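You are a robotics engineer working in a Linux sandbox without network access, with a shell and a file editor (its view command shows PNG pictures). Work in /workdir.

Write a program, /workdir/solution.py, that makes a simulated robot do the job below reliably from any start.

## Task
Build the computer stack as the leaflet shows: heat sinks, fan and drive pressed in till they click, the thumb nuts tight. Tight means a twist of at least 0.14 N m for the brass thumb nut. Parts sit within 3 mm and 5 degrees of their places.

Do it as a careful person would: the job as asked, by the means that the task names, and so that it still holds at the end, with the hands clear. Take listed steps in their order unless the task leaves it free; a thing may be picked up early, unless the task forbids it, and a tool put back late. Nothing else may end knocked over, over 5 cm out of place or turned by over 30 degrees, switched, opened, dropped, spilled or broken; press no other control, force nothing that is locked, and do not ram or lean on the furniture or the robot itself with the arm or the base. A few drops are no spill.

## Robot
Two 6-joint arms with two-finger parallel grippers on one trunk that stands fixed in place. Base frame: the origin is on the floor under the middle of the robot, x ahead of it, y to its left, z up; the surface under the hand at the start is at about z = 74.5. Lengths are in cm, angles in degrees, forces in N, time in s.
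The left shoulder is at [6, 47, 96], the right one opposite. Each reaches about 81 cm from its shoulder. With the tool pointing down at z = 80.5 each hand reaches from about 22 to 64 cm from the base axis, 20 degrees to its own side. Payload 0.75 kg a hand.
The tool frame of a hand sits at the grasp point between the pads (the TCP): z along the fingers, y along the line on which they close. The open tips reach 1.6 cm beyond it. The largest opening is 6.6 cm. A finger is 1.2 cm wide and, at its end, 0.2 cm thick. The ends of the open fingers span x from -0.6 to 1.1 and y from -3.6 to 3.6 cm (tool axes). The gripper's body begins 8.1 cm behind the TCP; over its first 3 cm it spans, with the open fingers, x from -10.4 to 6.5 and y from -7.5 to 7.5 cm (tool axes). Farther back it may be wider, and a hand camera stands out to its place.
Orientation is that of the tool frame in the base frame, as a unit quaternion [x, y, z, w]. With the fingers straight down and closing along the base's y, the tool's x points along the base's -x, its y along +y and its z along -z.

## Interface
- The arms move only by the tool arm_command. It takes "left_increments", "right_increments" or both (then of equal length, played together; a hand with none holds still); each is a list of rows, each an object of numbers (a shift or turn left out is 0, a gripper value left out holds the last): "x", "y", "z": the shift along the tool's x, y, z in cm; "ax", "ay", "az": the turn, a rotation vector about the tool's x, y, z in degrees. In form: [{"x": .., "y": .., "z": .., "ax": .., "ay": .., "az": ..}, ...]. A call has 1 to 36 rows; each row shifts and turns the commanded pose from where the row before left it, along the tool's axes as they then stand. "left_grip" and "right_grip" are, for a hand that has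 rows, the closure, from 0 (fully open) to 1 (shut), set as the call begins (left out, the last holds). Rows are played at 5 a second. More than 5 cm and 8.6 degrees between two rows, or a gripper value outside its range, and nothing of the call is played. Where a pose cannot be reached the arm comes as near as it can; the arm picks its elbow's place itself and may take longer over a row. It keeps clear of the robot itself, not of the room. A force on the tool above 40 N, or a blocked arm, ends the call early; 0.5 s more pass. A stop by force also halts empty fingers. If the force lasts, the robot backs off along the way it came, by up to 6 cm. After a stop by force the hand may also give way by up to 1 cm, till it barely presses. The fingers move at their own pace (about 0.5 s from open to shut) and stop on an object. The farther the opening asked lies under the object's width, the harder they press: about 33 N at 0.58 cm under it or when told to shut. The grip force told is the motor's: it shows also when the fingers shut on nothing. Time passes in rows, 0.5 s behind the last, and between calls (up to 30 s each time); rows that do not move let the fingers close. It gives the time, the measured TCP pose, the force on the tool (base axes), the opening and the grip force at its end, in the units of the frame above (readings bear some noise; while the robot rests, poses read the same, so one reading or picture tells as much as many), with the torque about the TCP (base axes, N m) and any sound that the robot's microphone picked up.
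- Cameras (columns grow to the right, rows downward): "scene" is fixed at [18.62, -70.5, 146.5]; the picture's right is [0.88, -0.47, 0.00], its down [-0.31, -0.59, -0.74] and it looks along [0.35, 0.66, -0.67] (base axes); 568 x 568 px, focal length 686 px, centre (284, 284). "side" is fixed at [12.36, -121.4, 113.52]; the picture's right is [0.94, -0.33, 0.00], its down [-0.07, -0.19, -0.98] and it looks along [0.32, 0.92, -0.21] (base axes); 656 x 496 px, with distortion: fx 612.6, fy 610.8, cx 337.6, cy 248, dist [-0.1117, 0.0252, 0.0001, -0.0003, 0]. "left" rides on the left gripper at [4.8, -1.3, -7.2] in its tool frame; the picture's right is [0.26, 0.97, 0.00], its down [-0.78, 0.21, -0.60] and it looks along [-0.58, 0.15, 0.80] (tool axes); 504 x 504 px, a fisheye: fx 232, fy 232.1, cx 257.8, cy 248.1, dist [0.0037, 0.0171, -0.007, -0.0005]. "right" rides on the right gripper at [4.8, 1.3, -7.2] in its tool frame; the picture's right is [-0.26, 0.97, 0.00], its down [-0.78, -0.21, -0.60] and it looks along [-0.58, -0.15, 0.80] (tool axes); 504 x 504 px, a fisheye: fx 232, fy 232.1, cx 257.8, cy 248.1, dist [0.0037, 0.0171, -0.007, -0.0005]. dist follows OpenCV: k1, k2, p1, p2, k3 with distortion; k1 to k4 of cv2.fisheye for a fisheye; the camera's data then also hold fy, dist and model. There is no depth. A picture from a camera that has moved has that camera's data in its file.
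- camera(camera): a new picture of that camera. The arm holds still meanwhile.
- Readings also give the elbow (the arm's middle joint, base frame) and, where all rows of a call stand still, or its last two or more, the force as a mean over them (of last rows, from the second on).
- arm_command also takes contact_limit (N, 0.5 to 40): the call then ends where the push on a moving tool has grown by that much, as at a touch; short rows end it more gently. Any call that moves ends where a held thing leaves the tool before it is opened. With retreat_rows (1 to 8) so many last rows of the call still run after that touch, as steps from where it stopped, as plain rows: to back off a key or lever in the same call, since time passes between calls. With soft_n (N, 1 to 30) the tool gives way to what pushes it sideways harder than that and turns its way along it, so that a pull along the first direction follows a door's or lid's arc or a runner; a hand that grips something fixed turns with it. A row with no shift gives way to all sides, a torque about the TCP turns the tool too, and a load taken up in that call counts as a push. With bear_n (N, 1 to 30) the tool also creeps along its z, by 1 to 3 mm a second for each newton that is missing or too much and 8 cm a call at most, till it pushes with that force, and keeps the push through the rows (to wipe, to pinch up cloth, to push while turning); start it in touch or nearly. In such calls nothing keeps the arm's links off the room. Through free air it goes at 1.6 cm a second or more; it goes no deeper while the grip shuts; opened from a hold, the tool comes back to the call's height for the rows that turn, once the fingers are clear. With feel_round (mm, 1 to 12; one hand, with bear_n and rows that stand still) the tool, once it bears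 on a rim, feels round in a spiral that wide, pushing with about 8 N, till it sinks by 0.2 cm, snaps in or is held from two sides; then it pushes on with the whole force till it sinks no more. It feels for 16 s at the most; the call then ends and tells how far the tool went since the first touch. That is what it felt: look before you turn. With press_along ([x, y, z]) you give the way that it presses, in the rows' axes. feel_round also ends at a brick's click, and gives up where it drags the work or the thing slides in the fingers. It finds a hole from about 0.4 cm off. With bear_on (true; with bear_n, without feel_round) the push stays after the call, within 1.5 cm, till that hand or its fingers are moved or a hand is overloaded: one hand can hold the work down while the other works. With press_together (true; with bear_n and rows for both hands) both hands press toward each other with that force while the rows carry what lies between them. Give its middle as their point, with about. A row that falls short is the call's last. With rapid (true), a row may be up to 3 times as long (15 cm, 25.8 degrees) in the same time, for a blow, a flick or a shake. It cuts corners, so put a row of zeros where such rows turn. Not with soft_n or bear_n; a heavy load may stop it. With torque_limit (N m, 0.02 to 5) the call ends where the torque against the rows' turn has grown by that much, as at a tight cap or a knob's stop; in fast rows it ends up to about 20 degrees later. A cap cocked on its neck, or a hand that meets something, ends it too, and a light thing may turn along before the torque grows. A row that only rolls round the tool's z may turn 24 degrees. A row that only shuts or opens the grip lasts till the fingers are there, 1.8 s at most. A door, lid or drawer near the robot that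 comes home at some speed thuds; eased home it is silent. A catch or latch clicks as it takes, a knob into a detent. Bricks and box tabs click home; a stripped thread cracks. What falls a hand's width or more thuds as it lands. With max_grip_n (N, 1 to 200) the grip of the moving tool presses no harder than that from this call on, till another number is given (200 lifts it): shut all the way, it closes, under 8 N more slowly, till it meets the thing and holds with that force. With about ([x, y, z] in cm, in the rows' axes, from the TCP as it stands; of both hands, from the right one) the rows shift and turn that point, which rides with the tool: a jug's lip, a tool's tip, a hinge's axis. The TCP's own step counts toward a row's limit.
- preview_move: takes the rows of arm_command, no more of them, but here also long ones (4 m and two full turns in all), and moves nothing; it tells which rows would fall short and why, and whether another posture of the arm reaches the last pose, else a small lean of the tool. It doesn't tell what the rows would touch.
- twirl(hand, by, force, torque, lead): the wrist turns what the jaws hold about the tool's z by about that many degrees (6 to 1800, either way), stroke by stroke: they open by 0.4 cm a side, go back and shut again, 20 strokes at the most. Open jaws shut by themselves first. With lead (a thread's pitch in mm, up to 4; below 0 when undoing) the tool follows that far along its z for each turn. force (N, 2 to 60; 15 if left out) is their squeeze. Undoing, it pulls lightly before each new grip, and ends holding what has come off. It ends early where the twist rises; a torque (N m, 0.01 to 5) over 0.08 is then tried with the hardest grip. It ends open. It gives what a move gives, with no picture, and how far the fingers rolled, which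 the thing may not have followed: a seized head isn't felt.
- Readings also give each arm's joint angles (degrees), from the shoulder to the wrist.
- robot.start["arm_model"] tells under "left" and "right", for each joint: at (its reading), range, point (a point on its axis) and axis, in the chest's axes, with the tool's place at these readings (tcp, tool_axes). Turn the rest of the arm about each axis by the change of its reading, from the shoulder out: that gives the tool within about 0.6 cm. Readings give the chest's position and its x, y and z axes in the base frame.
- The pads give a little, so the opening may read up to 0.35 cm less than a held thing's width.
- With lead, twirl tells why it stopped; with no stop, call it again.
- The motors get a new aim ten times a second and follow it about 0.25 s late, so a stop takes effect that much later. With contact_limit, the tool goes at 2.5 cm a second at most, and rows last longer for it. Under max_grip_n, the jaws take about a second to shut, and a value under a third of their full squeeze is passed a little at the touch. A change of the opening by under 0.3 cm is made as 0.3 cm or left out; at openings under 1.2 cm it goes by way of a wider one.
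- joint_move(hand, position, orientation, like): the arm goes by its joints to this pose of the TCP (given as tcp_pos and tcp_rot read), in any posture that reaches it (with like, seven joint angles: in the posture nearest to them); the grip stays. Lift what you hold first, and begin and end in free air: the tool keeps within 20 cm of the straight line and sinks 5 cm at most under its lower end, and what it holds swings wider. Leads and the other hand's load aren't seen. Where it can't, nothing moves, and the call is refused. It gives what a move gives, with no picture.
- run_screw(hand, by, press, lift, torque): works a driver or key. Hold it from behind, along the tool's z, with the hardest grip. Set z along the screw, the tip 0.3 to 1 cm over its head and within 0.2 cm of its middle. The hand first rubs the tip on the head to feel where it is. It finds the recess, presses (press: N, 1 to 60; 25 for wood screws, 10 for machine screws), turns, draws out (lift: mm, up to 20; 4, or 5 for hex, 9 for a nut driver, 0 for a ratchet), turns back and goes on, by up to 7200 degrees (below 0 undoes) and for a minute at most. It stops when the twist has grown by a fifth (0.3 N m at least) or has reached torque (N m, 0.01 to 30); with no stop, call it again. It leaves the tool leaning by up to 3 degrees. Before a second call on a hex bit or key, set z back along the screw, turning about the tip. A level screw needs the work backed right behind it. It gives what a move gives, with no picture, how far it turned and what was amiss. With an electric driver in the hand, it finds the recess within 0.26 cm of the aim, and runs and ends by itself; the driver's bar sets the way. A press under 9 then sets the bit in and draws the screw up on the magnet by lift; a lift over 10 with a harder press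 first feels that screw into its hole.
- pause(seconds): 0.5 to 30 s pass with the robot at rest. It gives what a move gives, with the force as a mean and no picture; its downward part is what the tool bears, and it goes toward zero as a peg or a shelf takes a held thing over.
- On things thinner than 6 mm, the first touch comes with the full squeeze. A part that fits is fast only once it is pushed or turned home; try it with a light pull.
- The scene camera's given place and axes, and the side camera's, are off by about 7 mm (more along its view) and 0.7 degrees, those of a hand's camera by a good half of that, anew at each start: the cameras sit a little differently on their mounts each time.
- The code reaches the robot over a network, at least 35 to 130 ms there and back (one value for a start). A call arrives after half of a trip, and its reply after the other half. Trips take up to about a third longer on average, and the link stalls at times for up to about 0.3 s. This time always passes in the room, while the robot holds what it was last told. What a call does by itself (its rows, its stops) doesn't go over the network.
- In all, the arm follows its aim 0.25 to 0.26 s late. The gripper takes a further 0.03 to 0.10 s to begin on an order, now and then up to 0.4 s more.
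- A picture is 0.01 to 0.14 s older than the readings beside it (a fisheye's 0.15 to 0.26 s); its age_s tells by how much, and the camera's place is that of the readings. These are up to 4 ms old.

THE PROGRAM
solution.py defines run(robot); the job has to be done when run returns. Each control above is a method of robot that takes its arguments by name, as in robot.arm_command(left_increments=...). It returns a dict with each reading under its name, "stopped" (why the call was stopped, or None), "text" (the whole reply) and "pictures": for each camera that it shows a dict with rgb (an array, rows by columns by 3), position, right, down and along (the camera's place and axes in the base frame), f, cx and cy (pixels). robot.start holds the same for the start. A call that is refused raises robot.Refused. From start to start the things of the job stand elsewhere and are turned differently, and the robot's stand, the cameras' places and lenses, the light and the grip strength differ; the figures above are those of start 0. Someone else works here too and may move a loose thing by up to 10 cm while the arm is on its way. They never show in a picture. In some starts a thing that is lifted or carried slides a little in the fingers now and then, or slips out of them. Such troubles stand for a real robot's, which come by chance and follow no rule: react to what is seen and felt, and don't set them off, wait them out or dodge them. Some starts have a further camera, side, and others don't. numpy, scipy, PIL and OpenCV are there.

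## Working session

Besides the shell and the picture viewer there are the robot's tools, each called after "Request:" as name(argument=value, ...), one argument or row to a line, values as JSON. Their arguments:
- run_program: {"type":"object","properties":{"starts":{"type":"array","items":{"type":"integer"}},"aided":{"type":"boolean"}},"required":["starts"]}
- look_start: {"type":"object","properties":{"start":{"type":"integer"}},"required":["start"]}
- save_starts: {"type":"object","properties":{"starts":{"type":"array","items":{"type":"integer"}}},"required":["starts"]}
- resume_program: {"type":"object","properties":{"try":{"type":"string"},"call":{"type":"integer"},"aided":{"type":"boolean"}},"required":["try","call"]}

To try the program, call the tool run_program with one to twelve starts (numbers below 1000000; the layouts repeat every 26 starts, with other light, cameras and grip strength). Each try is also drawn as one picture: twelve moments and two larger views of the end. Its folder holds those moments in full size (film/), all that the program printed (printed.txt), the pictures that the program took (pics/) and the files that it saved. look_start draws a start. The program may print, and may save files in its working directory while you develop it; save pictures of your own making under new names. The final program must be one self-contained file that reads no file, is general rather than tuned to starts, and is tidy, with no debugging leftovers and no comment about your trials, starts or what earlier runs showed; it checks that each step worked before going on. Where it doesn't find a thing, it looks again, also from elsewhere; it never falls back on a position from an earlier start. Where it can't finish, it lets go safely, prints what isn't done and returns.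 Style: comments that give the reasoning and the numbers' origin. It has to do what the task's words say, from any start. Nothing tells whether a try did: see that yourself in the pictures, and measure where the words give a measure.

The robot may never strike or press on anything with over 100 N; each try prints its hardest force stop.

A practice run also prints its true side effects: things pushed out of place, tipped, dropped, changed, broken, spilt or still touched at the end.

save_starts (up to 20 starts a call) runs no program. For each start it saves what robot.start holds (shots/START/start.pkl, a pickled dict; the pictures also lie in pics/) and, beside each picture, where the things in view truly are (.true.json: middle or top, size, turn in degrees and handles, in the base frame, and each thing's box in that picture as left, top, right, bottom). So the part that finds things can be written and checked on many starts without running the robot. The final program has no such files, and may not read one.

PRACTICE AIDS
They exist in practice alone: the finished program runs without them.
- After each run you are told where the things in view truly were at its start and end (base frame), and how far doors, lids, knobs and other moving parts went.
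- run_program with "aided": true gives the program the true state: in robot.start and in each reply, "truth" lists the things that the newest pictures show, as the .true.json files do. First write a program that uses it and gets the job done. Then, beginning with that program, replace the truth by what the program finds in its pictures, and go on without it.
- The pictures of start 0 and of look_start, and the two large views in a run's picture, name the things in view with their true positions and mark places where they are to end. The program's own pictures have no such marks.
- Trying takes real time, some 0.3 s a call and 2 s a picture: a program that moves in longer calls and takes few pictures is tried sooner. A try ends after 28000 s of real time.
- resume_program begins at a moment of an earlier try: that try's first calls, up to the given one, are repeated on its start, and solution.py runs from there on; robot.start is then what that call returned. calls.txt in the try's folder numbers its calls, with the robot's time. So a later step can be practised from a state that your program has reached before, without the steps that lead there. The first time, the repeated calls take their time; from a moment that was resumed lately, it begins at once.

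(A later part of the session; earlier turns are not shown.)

```bash
cd /workdir; cat src/a_geometry.py src/c_models.py src/d_arm.py
```

```text
from itertools import product

import cv2
import numpy as np
from scipy import ndimage
from scipy.linalg import block_diag
from scipy.spatial.transform import Rotation

# ---------------------------------------------------------------------------
# Poses: 4 x 4 matrices, lengths in cm
# ---------------------------------------------------------------------------

DEG = np.pi / 180
UP = np.array([0.0, 0.0, 1.0])


def turn(vector):
    """The rotation matrix of a rotation vector in radians."""
    return cv2.Rodrigues(np.asarray(vector, float))[0]


def turn_vector(rotation):
    return Rotation.from_matrix(rotation).as_rotvec()


def about_z(degrees):
    return turn([0, 0, degrees * DEG])


def pose(rotation=np.eye(3), place=(0, 0, 0)):
    matrix = np.eye(4)
    matrix[:3, :3] = rotation
    matrix[:3, 3] = place
    return matrix


def shift(x=0.0, y=0.0, z=0.0):
    return pose(place=(x, y, z))


def inverse(matrix):
    return pose(matrix[:3, :3].T, -matrix[:3, :3].T @ matrix[:3, 3])


def squared_up(matrix):
    """The same pose with the rounding errors taken out of its rotation."""
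    return pose(Rotation.from_matrix(matrix[:3, :3]).as_matrix(), matrix[:3, 3])


def apply(matrix, points):
    return np.asarray(points, float) @ matrix[:3, :3].T + matrix[:3, 3]


def from_twist(twist):
    """A pose from three shifts and a rotation vector."""
    return pose(turn(twist[3:]), twist[:3])


def to_twist(matrix):
    return np.r_[matrix[:3, 3], turn_vector(matrix[:3, :3])]


def spread(shifts, turns):
    """A twist's covariance from deviations in cm and degrees (each one number or three)."""
    return np.diag(np.r_[np.broadcast_to(shifts, 3), np.broadcast_to(turns, 3) * DEG] ** 2)


def in_own_axes(doubt, where):
    """A covariance given in the base's axes, in those of a pose."""
    both = block_diag(where[:3, :3], where[:3, :3])
    return both.T @ doubt @ both


def unit(vectors):
    vectors = np.asarray(vectors, float)
    return vectors / (np.linalg.norm(vectors, axis=-1, keepdims=True) + 1e-12)


def length(vector):
    return float(np.linalg.norm(vector))


def wrap(degrees, period=360):
    return (degrees + period / 2) % period - period / 2


def heading(vector):
    return float(np.arctan2(vector[1], vector[0]) / DEG)


def angle_between(a, b):
    return float(np.arccos(np.clip(unit(a) @ unit(b), -1, 1)) / DEG)


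def turn_between(a, b):
    """The angle in degrees by which two poses are turned against each other."""
    return length(turn_vector(a[:3, :3].T @ b[:3, :3])) / DEG


def swing(a, b):
    """The shortest rotation that takes direction a to direction b."""
    return turn(unit(np.cross(a, b)) * angle_between(a, b) * DEG)
# ---------------------------------------------------------------------------
# The parts. Sizes are in cm, measured by fitting these models to close-ups.
# Each part's origin lies in the middle of its underside. The frame's x runs to
# the right in the leaflet, with the orange stripe in front (at -y).
# ---------------------------------------------------------------------------

PLATE_TOP = 1.13
POST_TOP = 7.42
POSTS = [(-5.6, -2.2), (5.6, -2.2), (-5.6, 2.2), (5.6, 2.2)]
STUDS = [(-3.8, -2.3), (2.0, -2.3), (-3.8, 2.3), (2.0, 2.3)]
BOARD = 0.16                      # thickness of the two circuit boards
MAIN_LEVEL = PLATE_TOP + 0.55     # undersides above the table, once built
ADDON_LEVEL = PLATE_TOP + 3.0
PANEL_LEVEL = ADDON_LEVEL + BOARD + 2.2


def frame_model():
    model = Model()
    model.rectangle(0, 0, PLATE_TOP, 7.5, 4.2, BRIGHT, corner=0.6)
    model.block(0, 0, 0, PLATE_TOP, 7.5, 4.2)
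    model.rectangle(0, -3.645, PLATE_TOP, 6.58, 0.335, WARM)
    for x, y in POSTS:
        model.rod(x, y, PLATE_TOP + 0.3, POST_TOP - 0.5, 0.275, DARK, count=14)
        model.drum(x, y, PLATE_TOP, POST_TOP - 0.4, 0.275)
        model.circle(x, y, POST_TOP, 0.19, EITHER, count=10)
    for x, y in STUDS:
        model.drum(x, y, PLATE_TOP, MAIN_LEVEL, 0.29)
        for z in (PLATE_TOP, MAIN_LEVEL - 0.05):
            model.circle(x, y, z, 0.29, WARM, count=12, weight=0.7)
    return model


def add_socket(model, x, y, height, half_x, half_y):
    """A white rim, 0.225 thick, on a board."""
    model.rectangle(x, y, BOARD + height, half_x, half_y, BRIGHT)
    model.rectangle(x, y, BOARD + height, half_x - 0.225, half_y - 0.225, DARK, weight=0.4)
    for side in (-1, 1):
        model.block(x + side * (half_x - 0.11), y, BOARD, BOARD + height, 0.11, half_y)
        model.block(x, y + side * (half_y - 0.11), BOARD, BOARD + height, half_x, 0.11)


def main_model():
    model = Model()
    model.rectangle(0, 0, BOARD, 4.4, 2.9, DARK, corner=0.4)
    model.block(0, 0, 0, BOARD, 4.4, 2.9)
    for x, y in STUDS:
        model.circle(x, y, BOARD, 0.324, WARM + BRIGHT / 2, count=12)
    add_socket(model, -1.0, 1.0, 0.5, 1.55, 1.55)
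    add_socket(model, 3.2, 0.2, 0.5, 0.95, 0.95)
    for x, half, height in ((-2.55, 0.8, 1.35), (-0.85, 0.7, 1.55), (0.75, 0.7, 1.55)):
        model.rectangle(x, -2.1, BOARD + height, half, 0.8, BRIGHT)
        model.block(x, -2.1, BOARD, BOARD + height, half, 0.8)
    return model


def addon_model():
    model = Model()
    model.rectangle(0, 0, BOARD, 6.4, 2.95, PURPLE, corner=0.4)
    model.block(0, 0, 0, BOARD, 6.4, 2.95)
    for x, y in POSTS:
        model.circle(x, y, BOARD, 0.496, YELLOW, count=14)
        model.circle(x, y, BOARD, 0.32, DARK / 2 - YELLOW, count=12)
    model.circle(-2.3, 0, BOARD, 1.738, YELLOW, count=36)
    add_socket(model, -2.3, 0, 0.4, 2.25, 2.25)
    add_socket(model, 2.7, 0, 0.4, 1.35, 2.35)
    model.block(0.6, 0, BOARD, BOARD + 0.82, 0.25, 1.8)
    return model


def panel_model():
    model = Model()
    model.rectangle(0, 0, 0.3, 6.4, 2.95, BRIGHT, corner=0.4)
    model.block(0, 0, 0, 0.3, 6.4, 2.95)
    for x, y in POSTS:
        model.circle(x, y, 0.3, 0.335, DARK, count=14)
    for x in np.arange(-5, 6) * 0.7:
        for side in (-1, 1):
            edge = x + side * 0.133
            model.line((edge, -1.4, 0.3), (edge, 1.4, 0.3), (-side, 0, 0), DARK, 0.7, count=5)
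            model.line((x - 0.03, side * 1.66, 0.3), (x + 0.03, side * 1.66, 0.3),
                       (0, -side, 0), DARK, count=1)
    return model


def spacer_model(height, look):
    model = Model(step=0.17)
    model.tube(0.7, 0.32, height, look, look)
    return model


def nut_model():
    """A knurled head on a narrow collar. Its top may glare white, and its bore be lit."""
    head, model = Model(step=0.17), Model()
    head.tube(0.955, 0.305, 0.9, WARM + DARK / 2, EITHER, bore_weight=0.4)
    model.include(head, z=0.3)
    model.drum(0, 0, 0, 0.3, 0.55)
    return model


def box_model(half_x, half_y, height, look):
    model = Model(step=0.15)
    model.box(half_x, half_y, height, look)
    return model


def fan_model():
    model = Model()
    model.box(2.0, 2.0, 1.2, DARK, corner=0.25)
    model.circle(0, 0, 1.2, 0.68, BRIGHT, count=24)
    for x in (-1.6, 1.6):
        for y in (-1.6, 1.6):
            model.circle(x, y, 1.2, 0.14, DARK, count=6, weight=0.5)
    return model


# The fingers are V-shaped blades. Their ends are 1 cm wide, and the middle of
# an end lies a little toward the camera from the tool's axis.
TIP = 1.64
PAD_X = 0.36
FULL_OPENING = 6.6


def finger_model(opening):
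    """The three edges of each finger that its camera sees against the room."""
    model = Model()
    for side in (-1, 1):
        inner = side * opening / 2
        model.line((0.76, inner, TIP), (-0.04, inner, TIP), (0, side, -1), DARK, 2, count=8)
        model.line((-0.12, inner, TIP), (-2.546, inner + side * 0.672, -5), (1, 0, 0), DARK,
                   count=40)
        model.line((0.845, inner + side * 0.234, TIP), (1.575, inner + side * 1.796, -2),
                   (-1, 0, 0), DARK, count=25)
    return model


def finger_hulls(opening):
    """Corners of convex pieces, in the tool's axes, that cover the fingers."""
    blade = [(0.85, 0, TIP), (0.85, 0.24, TIP), (-0.12, 0, TIP), (-0.12, 0.24, TIP),
             (-2.8, 0.7, -5.7), (-2.8, 2.6, -5.7), (1.95, 0.55, -3.8), (1.95, 2.6, -3.8)]
    knuckle = [(x, y, z) for x, z in ((1.7, -3.7), (2.7, -4.2), (3.1, -5.2), (2.7, -8.5),
                                      (-2.5, -8.5), (-2.5, -5.5)) for y in (0.6, 3.0)]
    return [(np.array(piece) + (0, opening / 2, 0)) * (1, side, 1)
            for piece in (blade, knuckle) for side in (-1, 1)]


class Kind:
    """A sort of thing: its model, its size, how many there are and how it repeats.

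    period is the turn in degrees after which it looks the same (0 if round).
    colour names its class of pixels, and hues the range its blob's hue lies in.
    """

    def __init__(self, name, model, size, count, period, colour=None, hues=(-180, 180)):
        self.name, self.model, self.size = name, model, np.array(size, float)
        self.count, self.period, self.colour, self.hues = count, period, colour, hues


FRAME = Kind("frame", frame_model(), (15, 8.4, POST_TOP), 1, 360, "warm", (12, 39))
MAIN = Kind("main board", main_model(), (8.8, 5.8, 1.7), 1, 360, "dark")
ADDON = Kind("add-on board", addon_model(), (12.8, 5.9, 1.0), 1, 360, "purple")
PANEL = Kind("top panel", panel_model(), (12.8, 5.9, 0.3), 1, 180, "striped")
FAN = Kind("fan", fan_model(), (4, 4, 1.2), 1, 90, "dark")
DRIVE = Kind("drive", box_model(1.1, 2.1, 1.2, RED), (2.2, 4.2, 1.2), 1, 180, "red")
LARGE_SINK = Kind("large heat sink", box_model(1.3, 1.3, 1.6, BLUE), (2.6, 2.6, 1.6), 1, 90,
                  "blue")
SMALL_SINK = Kind("small heat sink", box_model(0.7, 0.7, 1.4, WARM), (1.4, 1.4, 1.4), 1, 90,
                  "warm", (10, 28))
LONG_SPACER = Kind("long spacer", spacer_model(3.0, DARK), (1.4, 1.4, 3.0), 4, 0, "dark")
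SHORT_SPACER = Kind("short spacer", spacer_model(2.2, YELLOW), (1.4, 1.4, 2.2), 4, 0,
                    "warm", (38, 70))
NUT = Kind("thumb nut", nut_model(), (1.9, 1.9, 1.2), 4, 0, "warm", (28, 48))
BOARDS = (MAIN, ADDON, PANEL)
SPACERS = (LONG_SPACER, SHORT_SPACER)
SMALL_PARTS = (FAN, DRIVE, LARGE_SINK, SMALL_SINK, LONG_SPACER, SHORT_SPACER, NUT)
KINDS = (FRAME, ADDON, PANEL, MAIN) + SMALL_PARTS
SNAPPING = (LARGE_SINK, SMALL_SINK, FAN, DRIVE)

# The leaflet's steps: the part, its place in the frame's axes, and the height at which its
# underside meets the pins, the socket's rim or the post that guides it there.
ON_MAIN, ON_ADDON = MAIN_LEVEL + BOARD, ADDON_LEVEL + BOARD
STEPS = ([(MAIN, (0, 0, MAIN_LEVEL), MAIN_LEVEL + 0.5),
          (LARGE_SINK, (-1.0, 1.0, ON_MAIN + 0.1), ON_MAIN + 0.5),
          (SMALL_SINK, (3.2, 0.2, ON_MAIN + 0.1), ON_MAIN + 0.5)]
         + [(LONG_SPACER, (x, y, PLATE_TOP), POST_TOP) for x, y in POSTS]
         + [(ADDON, (0, 0, ADDON_LEVEL), POST_TOP),
            (FAN, (-2.3, 0, ON_ADDON), ON_ADDON + 0.4),
            (DRIVE, (2.7, 0, ON_ADDON), ON_ADDON + 0.4)]
         + [(SHORT_SPACER, (x, y, ON_ADDON), POST_TOP) for x, y in POSTS]
         + [(PANEL, (0, 0, PANEL_LEVEL), POST_TOP)]
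         + [(NUT, (x, y, PANEL_LEVEL + 0.3), POST_TOP) for x, y in POSTS])
# ---------------------------------------------------------------------------
# The arms
# ---------------------------------------------------------------------------

TABLE = 74.5
DOWN = np.diag([-1.0, 1.0, -1.0])
REAL_JOINTS = [0, 1, 3, 4, 5, 6]   # the readings list a third joint that is fixed
HAND_LENGTH = 20.0                 # from the wrist's centre to the TCP
ARM_LENGTH = 59.3                  # to the wrist's centre, with the elbow still bent by 24 degrees

# Measured on the arm: how far each joint trails its command while it moves, how far
# gravity bends it per cm of lever, and how stiff it is (N cm per radian).
TRAIL = np.array([0.12, 0.78, 0.45, 0.15, 0.23, 0.2]) * DEG
SAG = np.array([0, 0.022, 0.014, 0, 0, 0]) * DEG
STIFFNESS = np.array([117, 630, 540, 30, 100, 30]) / DEG


def tool_rotation(yaw, lean=0.0, side=0.0):
    """Fingers down and turned by yaw. lean swings their tips away from the camera's side."""
    return about_z(yaw) @ turn((0, -lean * DEG, 0)) @ turn((side * DEG, 0, 0)) @ DOWN


def at_height(where, z):
    return shift(z=z - where[2, 3]) @ where


class Trouble(Exception):
    """A step didn't work out, and may be tried again."""


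class Link:
    """The connection to the robot. It keeps the newest readings and counts the snaps heard."""

    def __init__(self, robot):
        self.robot, self.start, self.readings = robot, robot.start, robot.start
        self.snaps = 0

    def call(self, name, **arguments):
        try:
            self.readings = getattr(self.robot, name)(**arguments)
        except self.robot.Refused as refusal:
            raise Trouble(f"the robot refused: {refusal}") from refusal
        self.snaps += any(sound in self.readings.get("heard", "") for sound in ("snap", "click"))
        NOTE("call", name, self.readings)  #DEV
        return self.readings

    def shot(self, camera):
        return self.robot.camera(camera=camera)["pictures"][camera]


class Arm:
    """One arm, steered in true poses.

    The true joint angles differ from their readings by constant offsets, which
    the map estimates from the pictures, along with the camera's mount.
    """

    def __init__(self, link, hand):
        self.link, self.hand = link, hand
        model, chest = link.start["arm_model"][hand], link.start["chest position"]
        self.home = np.array(model["at"])[REAL_JOINTS] * DEG
        self.limits = np.array(model["range"])[REAL_JOINTS] * DEG
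        self.points = np.array(model["point"])[REAL_JOINTS] + chest
        self.axes = unit(np.array(model["axis"])[REAL_JOINTS])
        self.home_tool = squared_up(pose(np.array(model["tool_axes"]).T,
                                         np.add(model["tcp"], chest)))
        self.shoulder = self.points[1]
        self.offsets = np.zeros(6)
        self.mount = inverse(self.read_pose()) @ Picture(link.start["pictures"][hand]).told
        self.command = self.read_pose()
        self.bias = np.zeros(6)
        self.load = None   # the thing in the fingers, with its pose in the tool's axes
        self.tint = None   # the table's colour as this arm's camera shows it

    def reading(self, name):
        return self.link.readings[f"{self.hand}_{name}"]

    def read_pose(self):
        return pose(Rotation.from_quat(self.reading("tcp_rot")).as_matrix(),
                    self.reading("tcp_pos"))

    def forward(self, joints):
        """The tool's pose at these joint angles, and its 6 x 6 Jacobian."""
        moved, axes, points = np.eye(4), [], []
        for axis, point, angle in zip(self.axes, self.points, joints - self.home):
            axes.append(moved[:3, :3] @ axis)
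            points.append(moved[:3, :3] @ point + moved[:3, 3])
            rotation = turn(axis * angle)
            moved = moved @ pose(rotation, point - rotation @ point)
        tool = moved @ self.home_tool
        return tool, np.c_[np.cross(axes, tool[:3, 3] - points), axes].T

    def solve(self, target, joints):
        """The joint angles nearest to the given ones that reach the target."""
        scale = np.repeat([1.0, HAND_LENGTH], 3)
        for _ in range(40):
            tool, jacobian = self.forward(joints)
            miss = scale * np.r_[target[:3, 3] - tool[:3, 3],
                                 turn_vector(target[:3, :3] @ tool[:3, :3].T)]
            if length(miss) < 1e-3:
                break
            jacobian = jacobian * scale[:, None]
            step = np.linalg.solve(jacobian.T @ jacobian + 0.05 * np.eye(6), jacobian.T @ miss)
            joints = joints + step * min(1, 0.35 / np.abs(step).max())
            joints[2] = max(joints[2], 8 * DEG)
        return joints

    def posture(self, target):
        """The joint angles for a target, with the elbow up and the roll within its range."""
        toward = heading(target[:3, 3] - self.shoulder)
        joints = np.array([toward * self.axes[0, 2], 45, 55, 0, 70, 0]) * DEG
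        tool, jacobian = self.forward(joints)
        aligned = swing(target[:3, 2], tool[:3, 2]) @ target[:3, :3]
        joints[5] = turn_vector(aligned @ tool[:3, :3].T) @ jacobian[3:, 5]
        joints = self.solve(target, joints)
        joints[5] = wrap(joints[5], 2 * np.pi)
        return joints

    def wrist(self, target):
        """The wrist's centre, from the shoulder, with the tool at the target."""
        return target[:3, 3] - HAND_LENGTH * target[:3, 2] - self.shoulder

    def reaches(self, target):
        return 24 < length(self.wrist(target)) < ARM_LENGTH

    def within_reach(self, target):
        """The target, drawn toward the shoulder at its own height if it is too far."""
        wrist = self.wrist(target)
        room = np.sqrt((ARM_LENGTH + 0.4) ** 2 - wrist[2] ** 2)
        return shift(*wrist[:2] * min(0, room / length(wrist[:2]) - 1)) @ target

    def strain(self, target):
        """A cost for the posture. A straight wrist would make the forearm spin."""
        joints = self.posture(target)
        margin = np.minimum(joints - self.limits[:, 0], self.limits[:, 1] - joints).min()
        if margin < 12 * DEG or joints[4] < 20 * DEG or abs(joints[3]) > 95 * DEG:
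            return np.inf
        return (abs(joints[3]) + 0.3 * abs(joints[5] - self.joints[5])) / 2

    @property
    def joints(self):
        """The true joint angles. The pose's reading refines theirs, which are rounded."""
        joints = np.array(self.reading("joint angles"))[REAL_JOINTS] * DEG
        tool, jacobian = self.forward(joints)
        miss, slopes = self.read_pose()[:3, 3] - tool[:3, 3], jacobian[:3]
        fine = slopes.T @ np.linalg.solve(slopes @ slopes.T + 100 * np.eye(3), miss)
        return joints + fine + self.offsets

    @property
    def tool(self):
        return self.forward(self.joints)[0]

    @property
    def opening(self):
        return self.reading("grip_width")

    def _aim(self, joints, direction, push):
        """The pose to command so that joints moving in this direction arrive and push."""
        jacobian = self.forward(joints)[1]
        lead = TRAIL * direction + SAG * jacobian[2] + self.bias
        return self.forward(joints - self.offsets + lead + push @ jacobian[:3] / STIFFNESS)[0]

    def _rows(self, aims):
        """Rows within the robot's limits (5 cm, 8.6 degrees) that pass through the aims."""
        rows = []
        for aim in aims:
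            way = aim[:3, 3] - self.command[:3, 3]
            spin = turn_vector(self.command[:3, :3].T @ aim[:3, :3])
            count = int(max(length(way) / 4.9, length(spin) / (8.4 * DEG))) + 1
            for k in range(count):
                step = (self.command[:3, :3] @ turn(spin * k / count)).T @ way
                values = np.r_[step, spin / DEG] / count
                rows.append(dict(zip(("x", "y", "z", "ax", "ay", "az"), map(float, values))))
            self.command = aim
        return rows

    def _play(self, rows, opening=None, **settings):
        if opening is not None:
            settings[f"{self.hand}_grip"] = float(np.clip(1 - opening / FULL_OPENING, 0, 1))
        for first in range(0, len(rows), 36):
            part = {f"{self.hand}_increments": rows[first:first + 36]}
            if self.link.call("arm_command", **part, **settings)["stopped"]:
                self.command = self.read_pose()
                return False
        return True

    def path(self, joints, target, step):
        """Joint angles along a straight line, at most step cm apart and ever closer at its end."""
        place, last = self.forward(joints)[0][:3, 3], self.posture(target)
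        spin = np.abs(last - joints)[[0, 3, 5]].sum()
        count = int(1.5 * max(length(target[:3, 3] - place) / step, spin / (8 * DEG))) + 1
        for share in 1 - (1 - np.arange(1, count + 1) / count) ** 1.5:
            between = joints + share * (last - joints)
            passing = pose(self.forward(between)[0][:3, :3],
                           place + share * (target[:3, 3] - place))
            yield share, self.solve(self.within_reach(passing), between)

    def move(self, *targets, step=4.0, opening=None, push=0.0, learn=0.3):
        """Goes straight from target to target, and at the last pushes down with push N.

        Returns whether the robot played it all. What the joints miss at the end
        goes into the bias with the share learn, which must be 0 in touch.
        """
        joints, aims = self.joints, []
        for target in targets:
            first = joints
            path = list(self.path(first, self.within_reach(target), step))
            for (share, following), (before, _) in zip(path, [(0, None)] + path):
                direction = np.tanh((following - joints) / (share - before) / (0.2 * DEG))
                joints = following
                force = push * share * (target is targets[-1])
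                aims.append(self._aim(joints, direction, -UP * force))
        done = self._play(self._rows(aims) + [{"x": 0.0}], opening)
        if done:
            self.bias += learn * np.clip(joints - self.joints, -DEG, DEG)
        NOTE("move", self.hand, self.tool[:3, 3] - targets[-1][:3, 3], push, self.reading("force"), self.opening)  #DEV
        return done

    def grip(self, opening):
        self._play([{"x": 0.0}], opening)

    def roll(self, degrees, step, opening=None, feed=0.0, **settings):
        """Turns about the tool's axis, by the last joint alone. Returns whether it got there."""
        count = int(abs(degrees) / step) + 1
        self.command = self.command @ pose(about_z(degrees), feed * UP)
        rows = [{"az": float(degrees / count), "z": feed / count}] * count
        # The fingers get 0.6 s to open or shut first.
        return self._play([{"x": 0.0}] * 3 * (opening is not None) + rows, opening, **settings)

    def guess_command(self):
        """Takes the commanded pose for the one that would hold the arm where it is."""
        self.command = self._aim(self.joints, 0, np.zeros(3))

    def synchronise(self):
        """Makes the commanded pose known again. To be used in free air."""
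        self.guess_command()
        self.link.call("joint_move", hand=self.hand,
                       position=[float(value) for value in self.command[:3, 3]],
                       orientation=[float(value) for value in
                                    Rotation.from_matrix(self.command[:3, :3]).as_quat()])
```

```bash
cd /workdir; cat src/e_map.py src/g_scene.py
```

```text
# ---------------------------------------------------------------------------
# The map: where the things are and how the arms err, in one Kalman filter
# ---------------------------------------------------------------------------

# How far the joints' readings may be off, from the shoulder to the wrist. The task gives
# 2 to 6 degrees at the fingertips; fits show that the two rolling joints bring most of it.
OFFSET_DOUBT = np.array([1.5, 0.4, 0.4, 3.0, 0.8, 3.0]) * DEG


class View:
    """A picture from a hand's camera, with the fingers marked as hiding the room."""

    def __init__(self, arm, shot):
        self.arm, self.read_joints = arm, arm.joints - arm.offsets
        self.load = arm.load
        self.picture = picture = Picture(shot)
        to_camera, shares = inverse(arm.mount), np.linspace(0, 1, 5)[:, None]
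        for hull in finger_hulls(arm.opening):
            points = hull[:, None, None] + (hull[None, :, None] - hull[:, None, None]) * shares
            pixels = picture.project(apply(to_camera, points.reshape(-1, 3)))
            picture.cover(cv2.convexHull(pixels.astype(np.float32))[:, 0], margin=2)
        # The gripper's body fills the picture from 72 degrees off the fingers' direction.
        picture.free[picture.all_rays() @ arm.mount[2, :3] < 0.3] = 0

    @property
    def tool(self):
        return self.arm.forward(self.read_joints + self.arm.offsets)[0]

    @property
    def camera(self):
        return self.tool @ self.arm.mount

    def pixels(self, points):
        return self.picture.project(apply(inverse(self.camera), points))


class Thing:
    """The frame or a loose part, with its true pose in the base frame."""

    def __init__(self, kind, model, where, on_table=False):
        self.kind, self.model, self.pose, self.on_table = kind, model, where, on_table
        self.radius = length(kind.size) / 2
        self.misses = self.setbacks = 0   # views that didn't show it; failed tries to take it

    @property
    def middle(self):
        return apply(self.pose, self.kind.size[2] / 2 * UP)

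    @property
    def lying(self):
        return abs(self.pose[2, 2]) < 0.6


class Load:
    """A thing in the fingers, with its pose in the tool's axes."""

    def __init__(self, thing, where, width):
        self.kind, self.model, self.pose, self.width = thing.kind, thing.model, where, width
        # The closing fingers square the part and bring it to their middle.
        if self.kind.period:
            face = np.abs(where[1, :2]).argmax()
            across = where[:3, face] * np.sign(where[1, face])
        else:
            across = unit((0, 1, 0) - where[1, 2] * where[:3, 2])
        held = apply(where, (-0.85, -2.1, 1.0) if self.kind is MAIN else (0, 0, 0))
        square = pose(swing(across, (0, 1, 0)))
        self.pose = shift(held[0], 0, held[2]) @ square @ shift(*-held) @ where
        if self.kind in SPACERS and self.pose[2, 2] > 0:
            # Either end of a tube may be its top.
            self.pose = self.pose @ pose(np.diag([1, -1, -1]), self.kind.size[2] * UP)

    @property
    def sits_well(self):
        """Whether it can be built in as it is held. A nut must lie on the wrist's axis."""
        lean = angle_between(self.pose[:3, 2], -UP)
        if self.kind is NUT:
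            return lean < 4 and abs(self.pose[0, 3]) < 0.25
        return lean < (35 if self.kind in BOARDS else 6)

    def inspect(self, view):
        """Measures how the thing sits in the fingers. It may have slid or turned there."""
        mount, best = view.arm.mount, None
        for doubt in (spread([0.08, 0.05, 0.07], [1.0, 1.5, 1.0]),
                      spread([0.3, 0.06, 0.3], [2, 6, 2]), spread([0.6, 0.08, 0.6], [3, 14, 3])):
            fit = Fit(view.picture, self.model, inverse(mount) @ self.pose,
                      in_own_axes(doubt, self.pose)).search()
            if best is None or fit.merit > best.merit + 0.08 * best.expected:
                best = fit
        NOTE("load", self.kind.name, best, to_twist(mount @ best.pose @ inverse(self.pose)), (mount @ best.pose)[:3, 3])  #DEV
        if best.support > 0.33:
            self.pose = mount @ best.pose
        return best.support > 0.33


class Map:
    """Twelve unknowns for each arm (joint offsets, camera mount) and six for each thing."""

    def __init__(self, arms):
        self.arms, self.things = list(arms), []
        # The fingers fix the camera's mount to 0.2 mm at their tips, but less well its turn.
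        own = block_diag(np.diag(OFFSET_DOUBT ** 2), spread(0.02, 0.25))
        self.covariance = block_diag(*[own] * len(self.arms))

    def _slot(self, thing):
        first = 12 * len(self.arms) + 6 * self.things.index(thing)
        return slice(first, first + 6)

    def add(self, thing, doubt):
        self.things.append(thing)
        self.covariance = block_diag(self.covariance, in_own_axes(doubt, thing.pose))
        return thing

    def remove(self, thing):
        slot = self._slot(thing)
        self.covariance = np.delete(np.delete(self.covariance, slot, 0), slot, 1)
        self.things.remove(thing)

    def loosen(self, thing, doubt):
        slot = self._slot(thing)
        self.covariance[slot, slot] += in_own_axes(doubt, thing.pose)

    def _slopes(self, view, thing):
        """How the thing's twist, as the camera sees it, depends on the unknowns."""
        tool, jacobian = view.arm.forward(view.read_joints + view.arm.offsets)
        causes = np.c_[jacobian, block_diag(tool[:3, :3], tool[:3, :3])]
        causes[:3] += np.cross(causes[3:].T, thing.pose[:3, 3] - tool[:3, 3]).T
        slopes = np.zeros((6, len(self.covariance)))
        first = 12 * self.arms.index(view.arm)
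        slopes[:, first:first + 12] = -block_diag(*[thing.pose[:3, :3].T] * 2) @ causes
        slopes[:, self._slot(thing)] = np.eye(6)
        return slopes

    def fit(self, view, thing, covers=(), more=np.zeros((6, 6))):
        """A fit that is to search as widely as the map doubts the thing's pose, and more."""
        slopes, to_camera = self._slopes(view, thing), inverse(view.camera)
        # The calibrated arm still errs by 0.3 mm and 0.1 degrees from picture to picture.
        scatter = 0.03 + 0.1 * DEG * max(length(apply(to_camera, thing.middle)) - 10, 0)
        doubt = slopes @ self.covariance @ slopes.T + spread(scatter, 0.12)
        doubt += in_own_axes(more, thing.pose)
        covers = [(model, to_camera @ where) for model, where in covers]
        return Fit(view.picture, thing.model, to_camera @ thing.pose, doubt, covers)

    def accept(self, view, thing, fit):
        """Takes what the fit has learnt into all the unknowns."""
        gain = self.covariance @ self._slopes(view, thing).T @ fit.prior
        change = gain @ fit.twist
        self.covariance -= gain @ (fit.doubt - fit.covariance) @ gain.T
        self.covariance = (self.covariance + self.covariance.T) / 2
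        for arm, part in zip(self.arms, change[:12 * len(self.arms)].reshape(-1, 12)):
            arm.offsets = arm.offsets + part[:6]
            arm.mount = squared_up(from_twist(part[6:]) @ arm.mount)
        for each in self.things:
            each.pose = squared_up(each.pose @ from_twist(change[self._slot(each)]))
# ---------------------------------------------------------------------------
# The scene: the table's top and the things on it
# ---------------------------------------------------------------------------

CELL = 0.25
GRID = np.dstack([*np.meshgrid(np.arange(16, 92, CELL), np.arange(-56, 72, CELL))])
NUDGE = spread([0.6, 0.6, 0.02], [0.1, 0.1, 5])


def cells(points):
    return (np.asarray(points)[..., :2] - GRID[0, 0]) / CELL


def at_cells(layer, points):
    index = np.clip(np.rint(cells(points)), 0, np.array(layer.shape[1::-1]) - 1).astype(int)
    return layer[index[..., 1], index[..., 0]]


def raise_heights(heights, model, where):
    """Enters a model's solids into a layer of heights above the table."""
    for corners in model.corners():
        corners = apply(where, corners)
        first = np.maximum(np.floor(cells(corners).min(0)), 0).astype(int)
        last = np.ceil(cells(corners).max(0)).astype(int) + 1
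        window = heights[first[1]:max(last[1], 0), first[0]:max(last[0], 0)]
        if window.size:
            inside = fill_hull(np.zeros(window.shape, np.uint8), cells(corners) - first)
            np.maximum(window, inside * (corners[:, 2].max() - TABLE), out=window)
    return heights


class Floor:
    """Where the table is bare, how far this work place reaches and what else stands on it."""

    def __init__(self, views, things):
        bare, white, yellow = np.zeros((3, *GRID.shape[:2]), bool)
        for overhead in map(Overhead, views):
            bare |= self._on_grid(overhead, overhead.bare)
            white |= self._on_grid(overhead, overhead.grey & (overhead.value > 1.2))
            yellow |= self._on_grid(overhead, overhead.classes["warm"])
        leaflet = self._leaflet(bare, white)
        # Yellow tape bounds the work place. It ends 2.5 cm short of the table's edge.
        pieces = ndimage.label(opened(bare & ~yellow & (leaflet == 0), 1.6 / CELL))[0]
        before_robot = pieces[np.abs(GRID - (38, 5)).max(-1) < 12]
        own = np.isin(pieces, before_robot[before_robot > 0])
        own = fill_hull(np.zeros(own.shape, np.uint8), cells(GRID[own])) > 0
        self.top = fill_hull(np.zeros(own.shape, np.uint8), cells(GRID[pieces > 0])) > 0
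        self.top &= ~grown(~self.top, 0.5 / CELL)
        self.station = grown(own, 3.5 / CELL) & (leaflet < 1)
        footprints = np.zeros(own.shape, np.float32)
        for thing in things:
            if thing.on_table or (thing.kind is MAIN and thing.middle[2] < TABLE + 1.25):
                raise_heights(footprints, thing.model, thing.pose)
        clear = own & (bare | grown(footprints > 0, 1.0 / CELL))
        # Whatever else covers the table is the rack or the peg plate, 1.5 cm high at most.
        self.heights = np.maximum(1.5 * opened(~clear, 0.3 / CELL), leaflet).astype(np.float32)
        self.own = own

    def clear(self, overhead):
        """Frees the table that has come to light from under a thing."""
        bare = self._on_grid(overhead, overhead.bare)
        self.heights[bare & self.own & (self.heights == 1.5)] = 0

    @staticmethod
    def _on_grid(overhead, layer):
        source = overhead.pixels(np.dstack([GRID, np.full(GRID.shape[:2], TABLE)]))
        return cv2.remap(layer.astype(np.uint8), source.astype(np.float32), None,
                         cv2.INTER_NEAREST) > 0

    @staticmethod
    def _leaflet(bare, white):
        """The heights of the leaflet: 42 cm wide and 28 high, rising at up to 70 degrees.

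        Its foot is the line with bare table before it and white paper behind it.
        """
        offsets = np.dstack([*np.meshgrid(*[np.arange(-92, 93) * CELL] * 2)])
        best = (-np.inf,)
        for yaw in np.arange(-40, 41, 2.5):
            depth, across = (offsets @ about_z(yaw)[:2, :2]).transpose(2, 0, 1)
            before, behind = ((np.abs(across) < 21) & (np.abs(depth - middle) < 0.75)
                              for middle in (-0.75, 0.75))
            score = sum(cv2.filter2D(layer.astype(np.float32), -1, kernel.astype(np.float32),
                                     borderType=cv2.BORDER_CONSTANT)
                        for layer, kernel in ((bare, before - 1.0 * behind), (white, behind)))
            score[GRID[..., 0] < 45] = 0
            best = max(best, (score.max(), yaw, score.argmax()))
        _, yaw, cell = best
        depth, across = ((GRID - GRID.reshape(-1, 2)[cell]) @ about_z(yaw)[:2, :2]).T
        return (np.clip(2.7 * (depth + 0.3), 0, 28) * (np.abs(across) < 23)).T


class Scene:
    """Keeps the map up to date from the views."""

    def __init__(self, arms):
        self.map, self.floor = Map(arms), None
        self.models = {kind: kind.model for kind in KINDS}
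        self.set_built(0)

    def set_built(self, count):
        """Takes the parts of so many steps into the frame's model."""
        self.built, self.models[FRAME] = count, frame_model()
        self.loose = {kind: kind.count for kind in KINDS}
        for kind, place, _ in STEPS[:count]:
            self.models[FRAME].include(kind.model, *place)
            self.loose[kind] -= 1
        for frame in self.all_of(FRAME):
            frame.model = self.models[FRAME]

    def all_of(self, *kinds):
        return [thing for thing in self.map.things if thing.kind in kinds]

    def lacks(self, kind):
        """Whether a loose thing of this kind isn't on the map."""
        return sum(not thing.misses for thing in self.all_of(kind)) < self.loose[kind]

    def covers(self, view, place, radius, but=None):
        """The things that may hide some of a ball from the camera."""
        eye = view.camera[:3, 3]
        found = [(view.load.model, view.tool @ view.load.pose)] if view.load else []
        for thing in self.map.things:
            share = np.clip((thing.middle - eye) @ unit(place - eye), 0, length(place - eye))
            gap = length(eye + share * unit(place - eye) - thing.middle)
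            if thing is not but and gap < radius + thing.radius:
                found.append((thing.model, thing.pose))
        return found

    def track(self, view, thing):
        """Finds a known thing again. Returns None if too little of it can show in the view."""
        covers = self.covers(view, thing.middle, thing.radius, thing)
        fit = self.map.fit(view, thing, covers)
        sighting = fit.sighting()[0]
        if sighting.weights.sum() < min(0.5 * sighting.whole, 70):
            return None
        fit.search()
        found = fit.support > (0.35 if thing.kind is NUT else 0.42) and fit.surprise < 16
        if not found or fit.support < 0.6:
            # It may have been nudged, which mustn't be taken for an error of the arm.
            wider = self.map.fit(view, thing, covers, NUDGE).search()
            if wider.support > (fit.support + 0.1 if found else 0.55) and wider.surprise < 16:
                self.map.loosen(thing, NUDGE)
                fit, found = wider, True
                NOTE("nudged", thing.kind.name, fit, fit.twist)  #DEV
        NOTE("track", thing.kind.name, fit, found)  #DEV
        if found:
            self.map.accept(view, thing, fit)
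        thing.misses = 0 if found else thing.misses + 1
        return found

    def update(self, view, search=False, reach=40):
        """Tracks the things in view, the large first, as they correct the camera's pose best.

        If one is missing, or on request, the view is searched for things not on the map.
        """
        eye = view.camera[:3, 3]
        for thing in sorted(self.map.things, key=lambda thing: -thing.radius):
            if length(thing.middle - eye) < reach and self.track(view, thing) is False:
                search = True
        if search:
            self.discover(view)

    def confirm(self, view, thing):
        """Whether a close view shows the thing about where the map has it."""
        thing.misses += 1
        self.update(view, reach=max(24, length(thing.middle - view.camera[:3, 3]) + 1))
        return not thing.misses and thing in self.map.things

    def _forget(self, overhead):
        """A missed thing stays an obstacle until its place is seen bare or it is found anew."""
        for thing in [thing for thing in self.map.things if thing.misses]:
            shape = overhead.silhouette(thing.model, thing.pose)
            if not self.lacks(thing.kind) or (
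                    np.count_nonzero(overhead.bare & shape) > 0.75 * np.count_nonzero(shape)):
                self.map.remove(thing)

    def discover(self, view):
        """Adds the things to the map that the view shows and the map lacks."""
        overhead = Overhead(view, self.floor)
        hidden = np.zeros_like(overhead.free)
        for thing in self.map.things:
            if not thing.misses:
                hidden |= overhead.silhouette(thing.model, thing.pose)
        if view.load:
            hidden |= overhead.silhouette(view.load.model, view.tool @ view.load.pose)
        for kind in KINDS:
            if not self.loose[kind] or (kind.count == 1 and not self.lacks(kind)):
                continue
            for blob in overhead.blobs(kind, grown(hidden, 0.2 * overhead.scale)):
                place = overhead.places(blob.hull.mean(0), 1.0)
                if not at_cells(self.floor.station, place):
                    continue
                visible = overhead.free & ~hidden
                fit = recognise(kind, self.models[kind], blob, visible)
                if fit is None:
                    continue
                where = overhead.camera @ fit.pose
                overlap = blob.overlap(kind.model, where, visible)
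                NOTE("new", kind.name, fit, overlap, blob.hue, where[:3, 3])  #DEV
                # Shadows that pass for parts reach about 0.55 in support and 0.65 in overlap.
                if fit.support < (max(0.5, 1.35 - overlap) if kind in SMALL_PARTS else 0.55):
                    continue
                hidden |= overhead.silhouette(fit.model, where)
                if fit.expected > 0.7 * fit.sighting()[0].whole:
                    self._enter(view, overhead, kind, fit)
                    if kind.count == 1:
                        break
        self._forget(overhead)
        self.floor.clear(overhead)

    def _enter(self, view, overhead, kind, fit):
        """Puts a newly found thing on the map, resting as it must."""
        where, eye = view.camera @ fit.pose, view.camera[:3, 3]
        shape = overhead.silhouette(kind.model, overhead.camera @ fit.pose)
        ring = grown(shape, 1.2 * overhead.scale) & ~grown(shape, 0.6 * overhead.scale)
        on_table = kind is FRAME or (kind not in BOARDS and overhead.bare[ring].mean() > 0.3)
        thing = Thing(kind, fit.model, where, on_table)
        if kind is MAIN:
            doubt = spread([3, 3, 1], 15)
        else:
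            ray = thing.middle - eye
            level = (kind.size[0] if thing.lying else kind.size[2]) / 2 + (
                0 if on_table else RACK if kind in BOARDS else 0.6)
            axis = unit(where[:3, 2] * (1, 1, 0)) if thing.lying else UP
            thing.pose = pose(swing(where[:3, 2], axis) @ where[:3, :3],
                              eye + ray * (TABLE + level - eye[2]) / ray[2]
                              - axis * kind.size[2] / 2)
            doubt = spread([3, 3, 0.02], [0.2, 0.2, 15]) if on_table else spread(
                [3, 3, 0.4], [1.5, 1.5, 15])
        for lost in [lost for lost in self.map.things if lost.misses]:
            if (lost.kind is kind or lost.kind in SMALL_PARTS) and (
                    length(lost.middle - thing.middle) < 1.5):
                self.map.remove(lost)
        self.map.add(thing, doubt)
        again = self.map.fit(view, thing)
        again.twist = to_twist(inverse(again.guess) @ fit.pose)
        self.map.accept(view, thing, again.refine())

    def take_in(self, views):
        """Maps the table and everything on it from a round of views."""
        self.floor = Floor(views, [])
        for view in views:
            self.update(view, search=True)
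            view.picture.gradients.clear()
        # The things have shown how the arms err, so the floor now comes out truer.
        self.floor = Floor(views, self.map.things)
        for thing in list(self.map.things):
            if not at_cells(self.floor.station, thing.middle):
                self.map.remove(thing)
```

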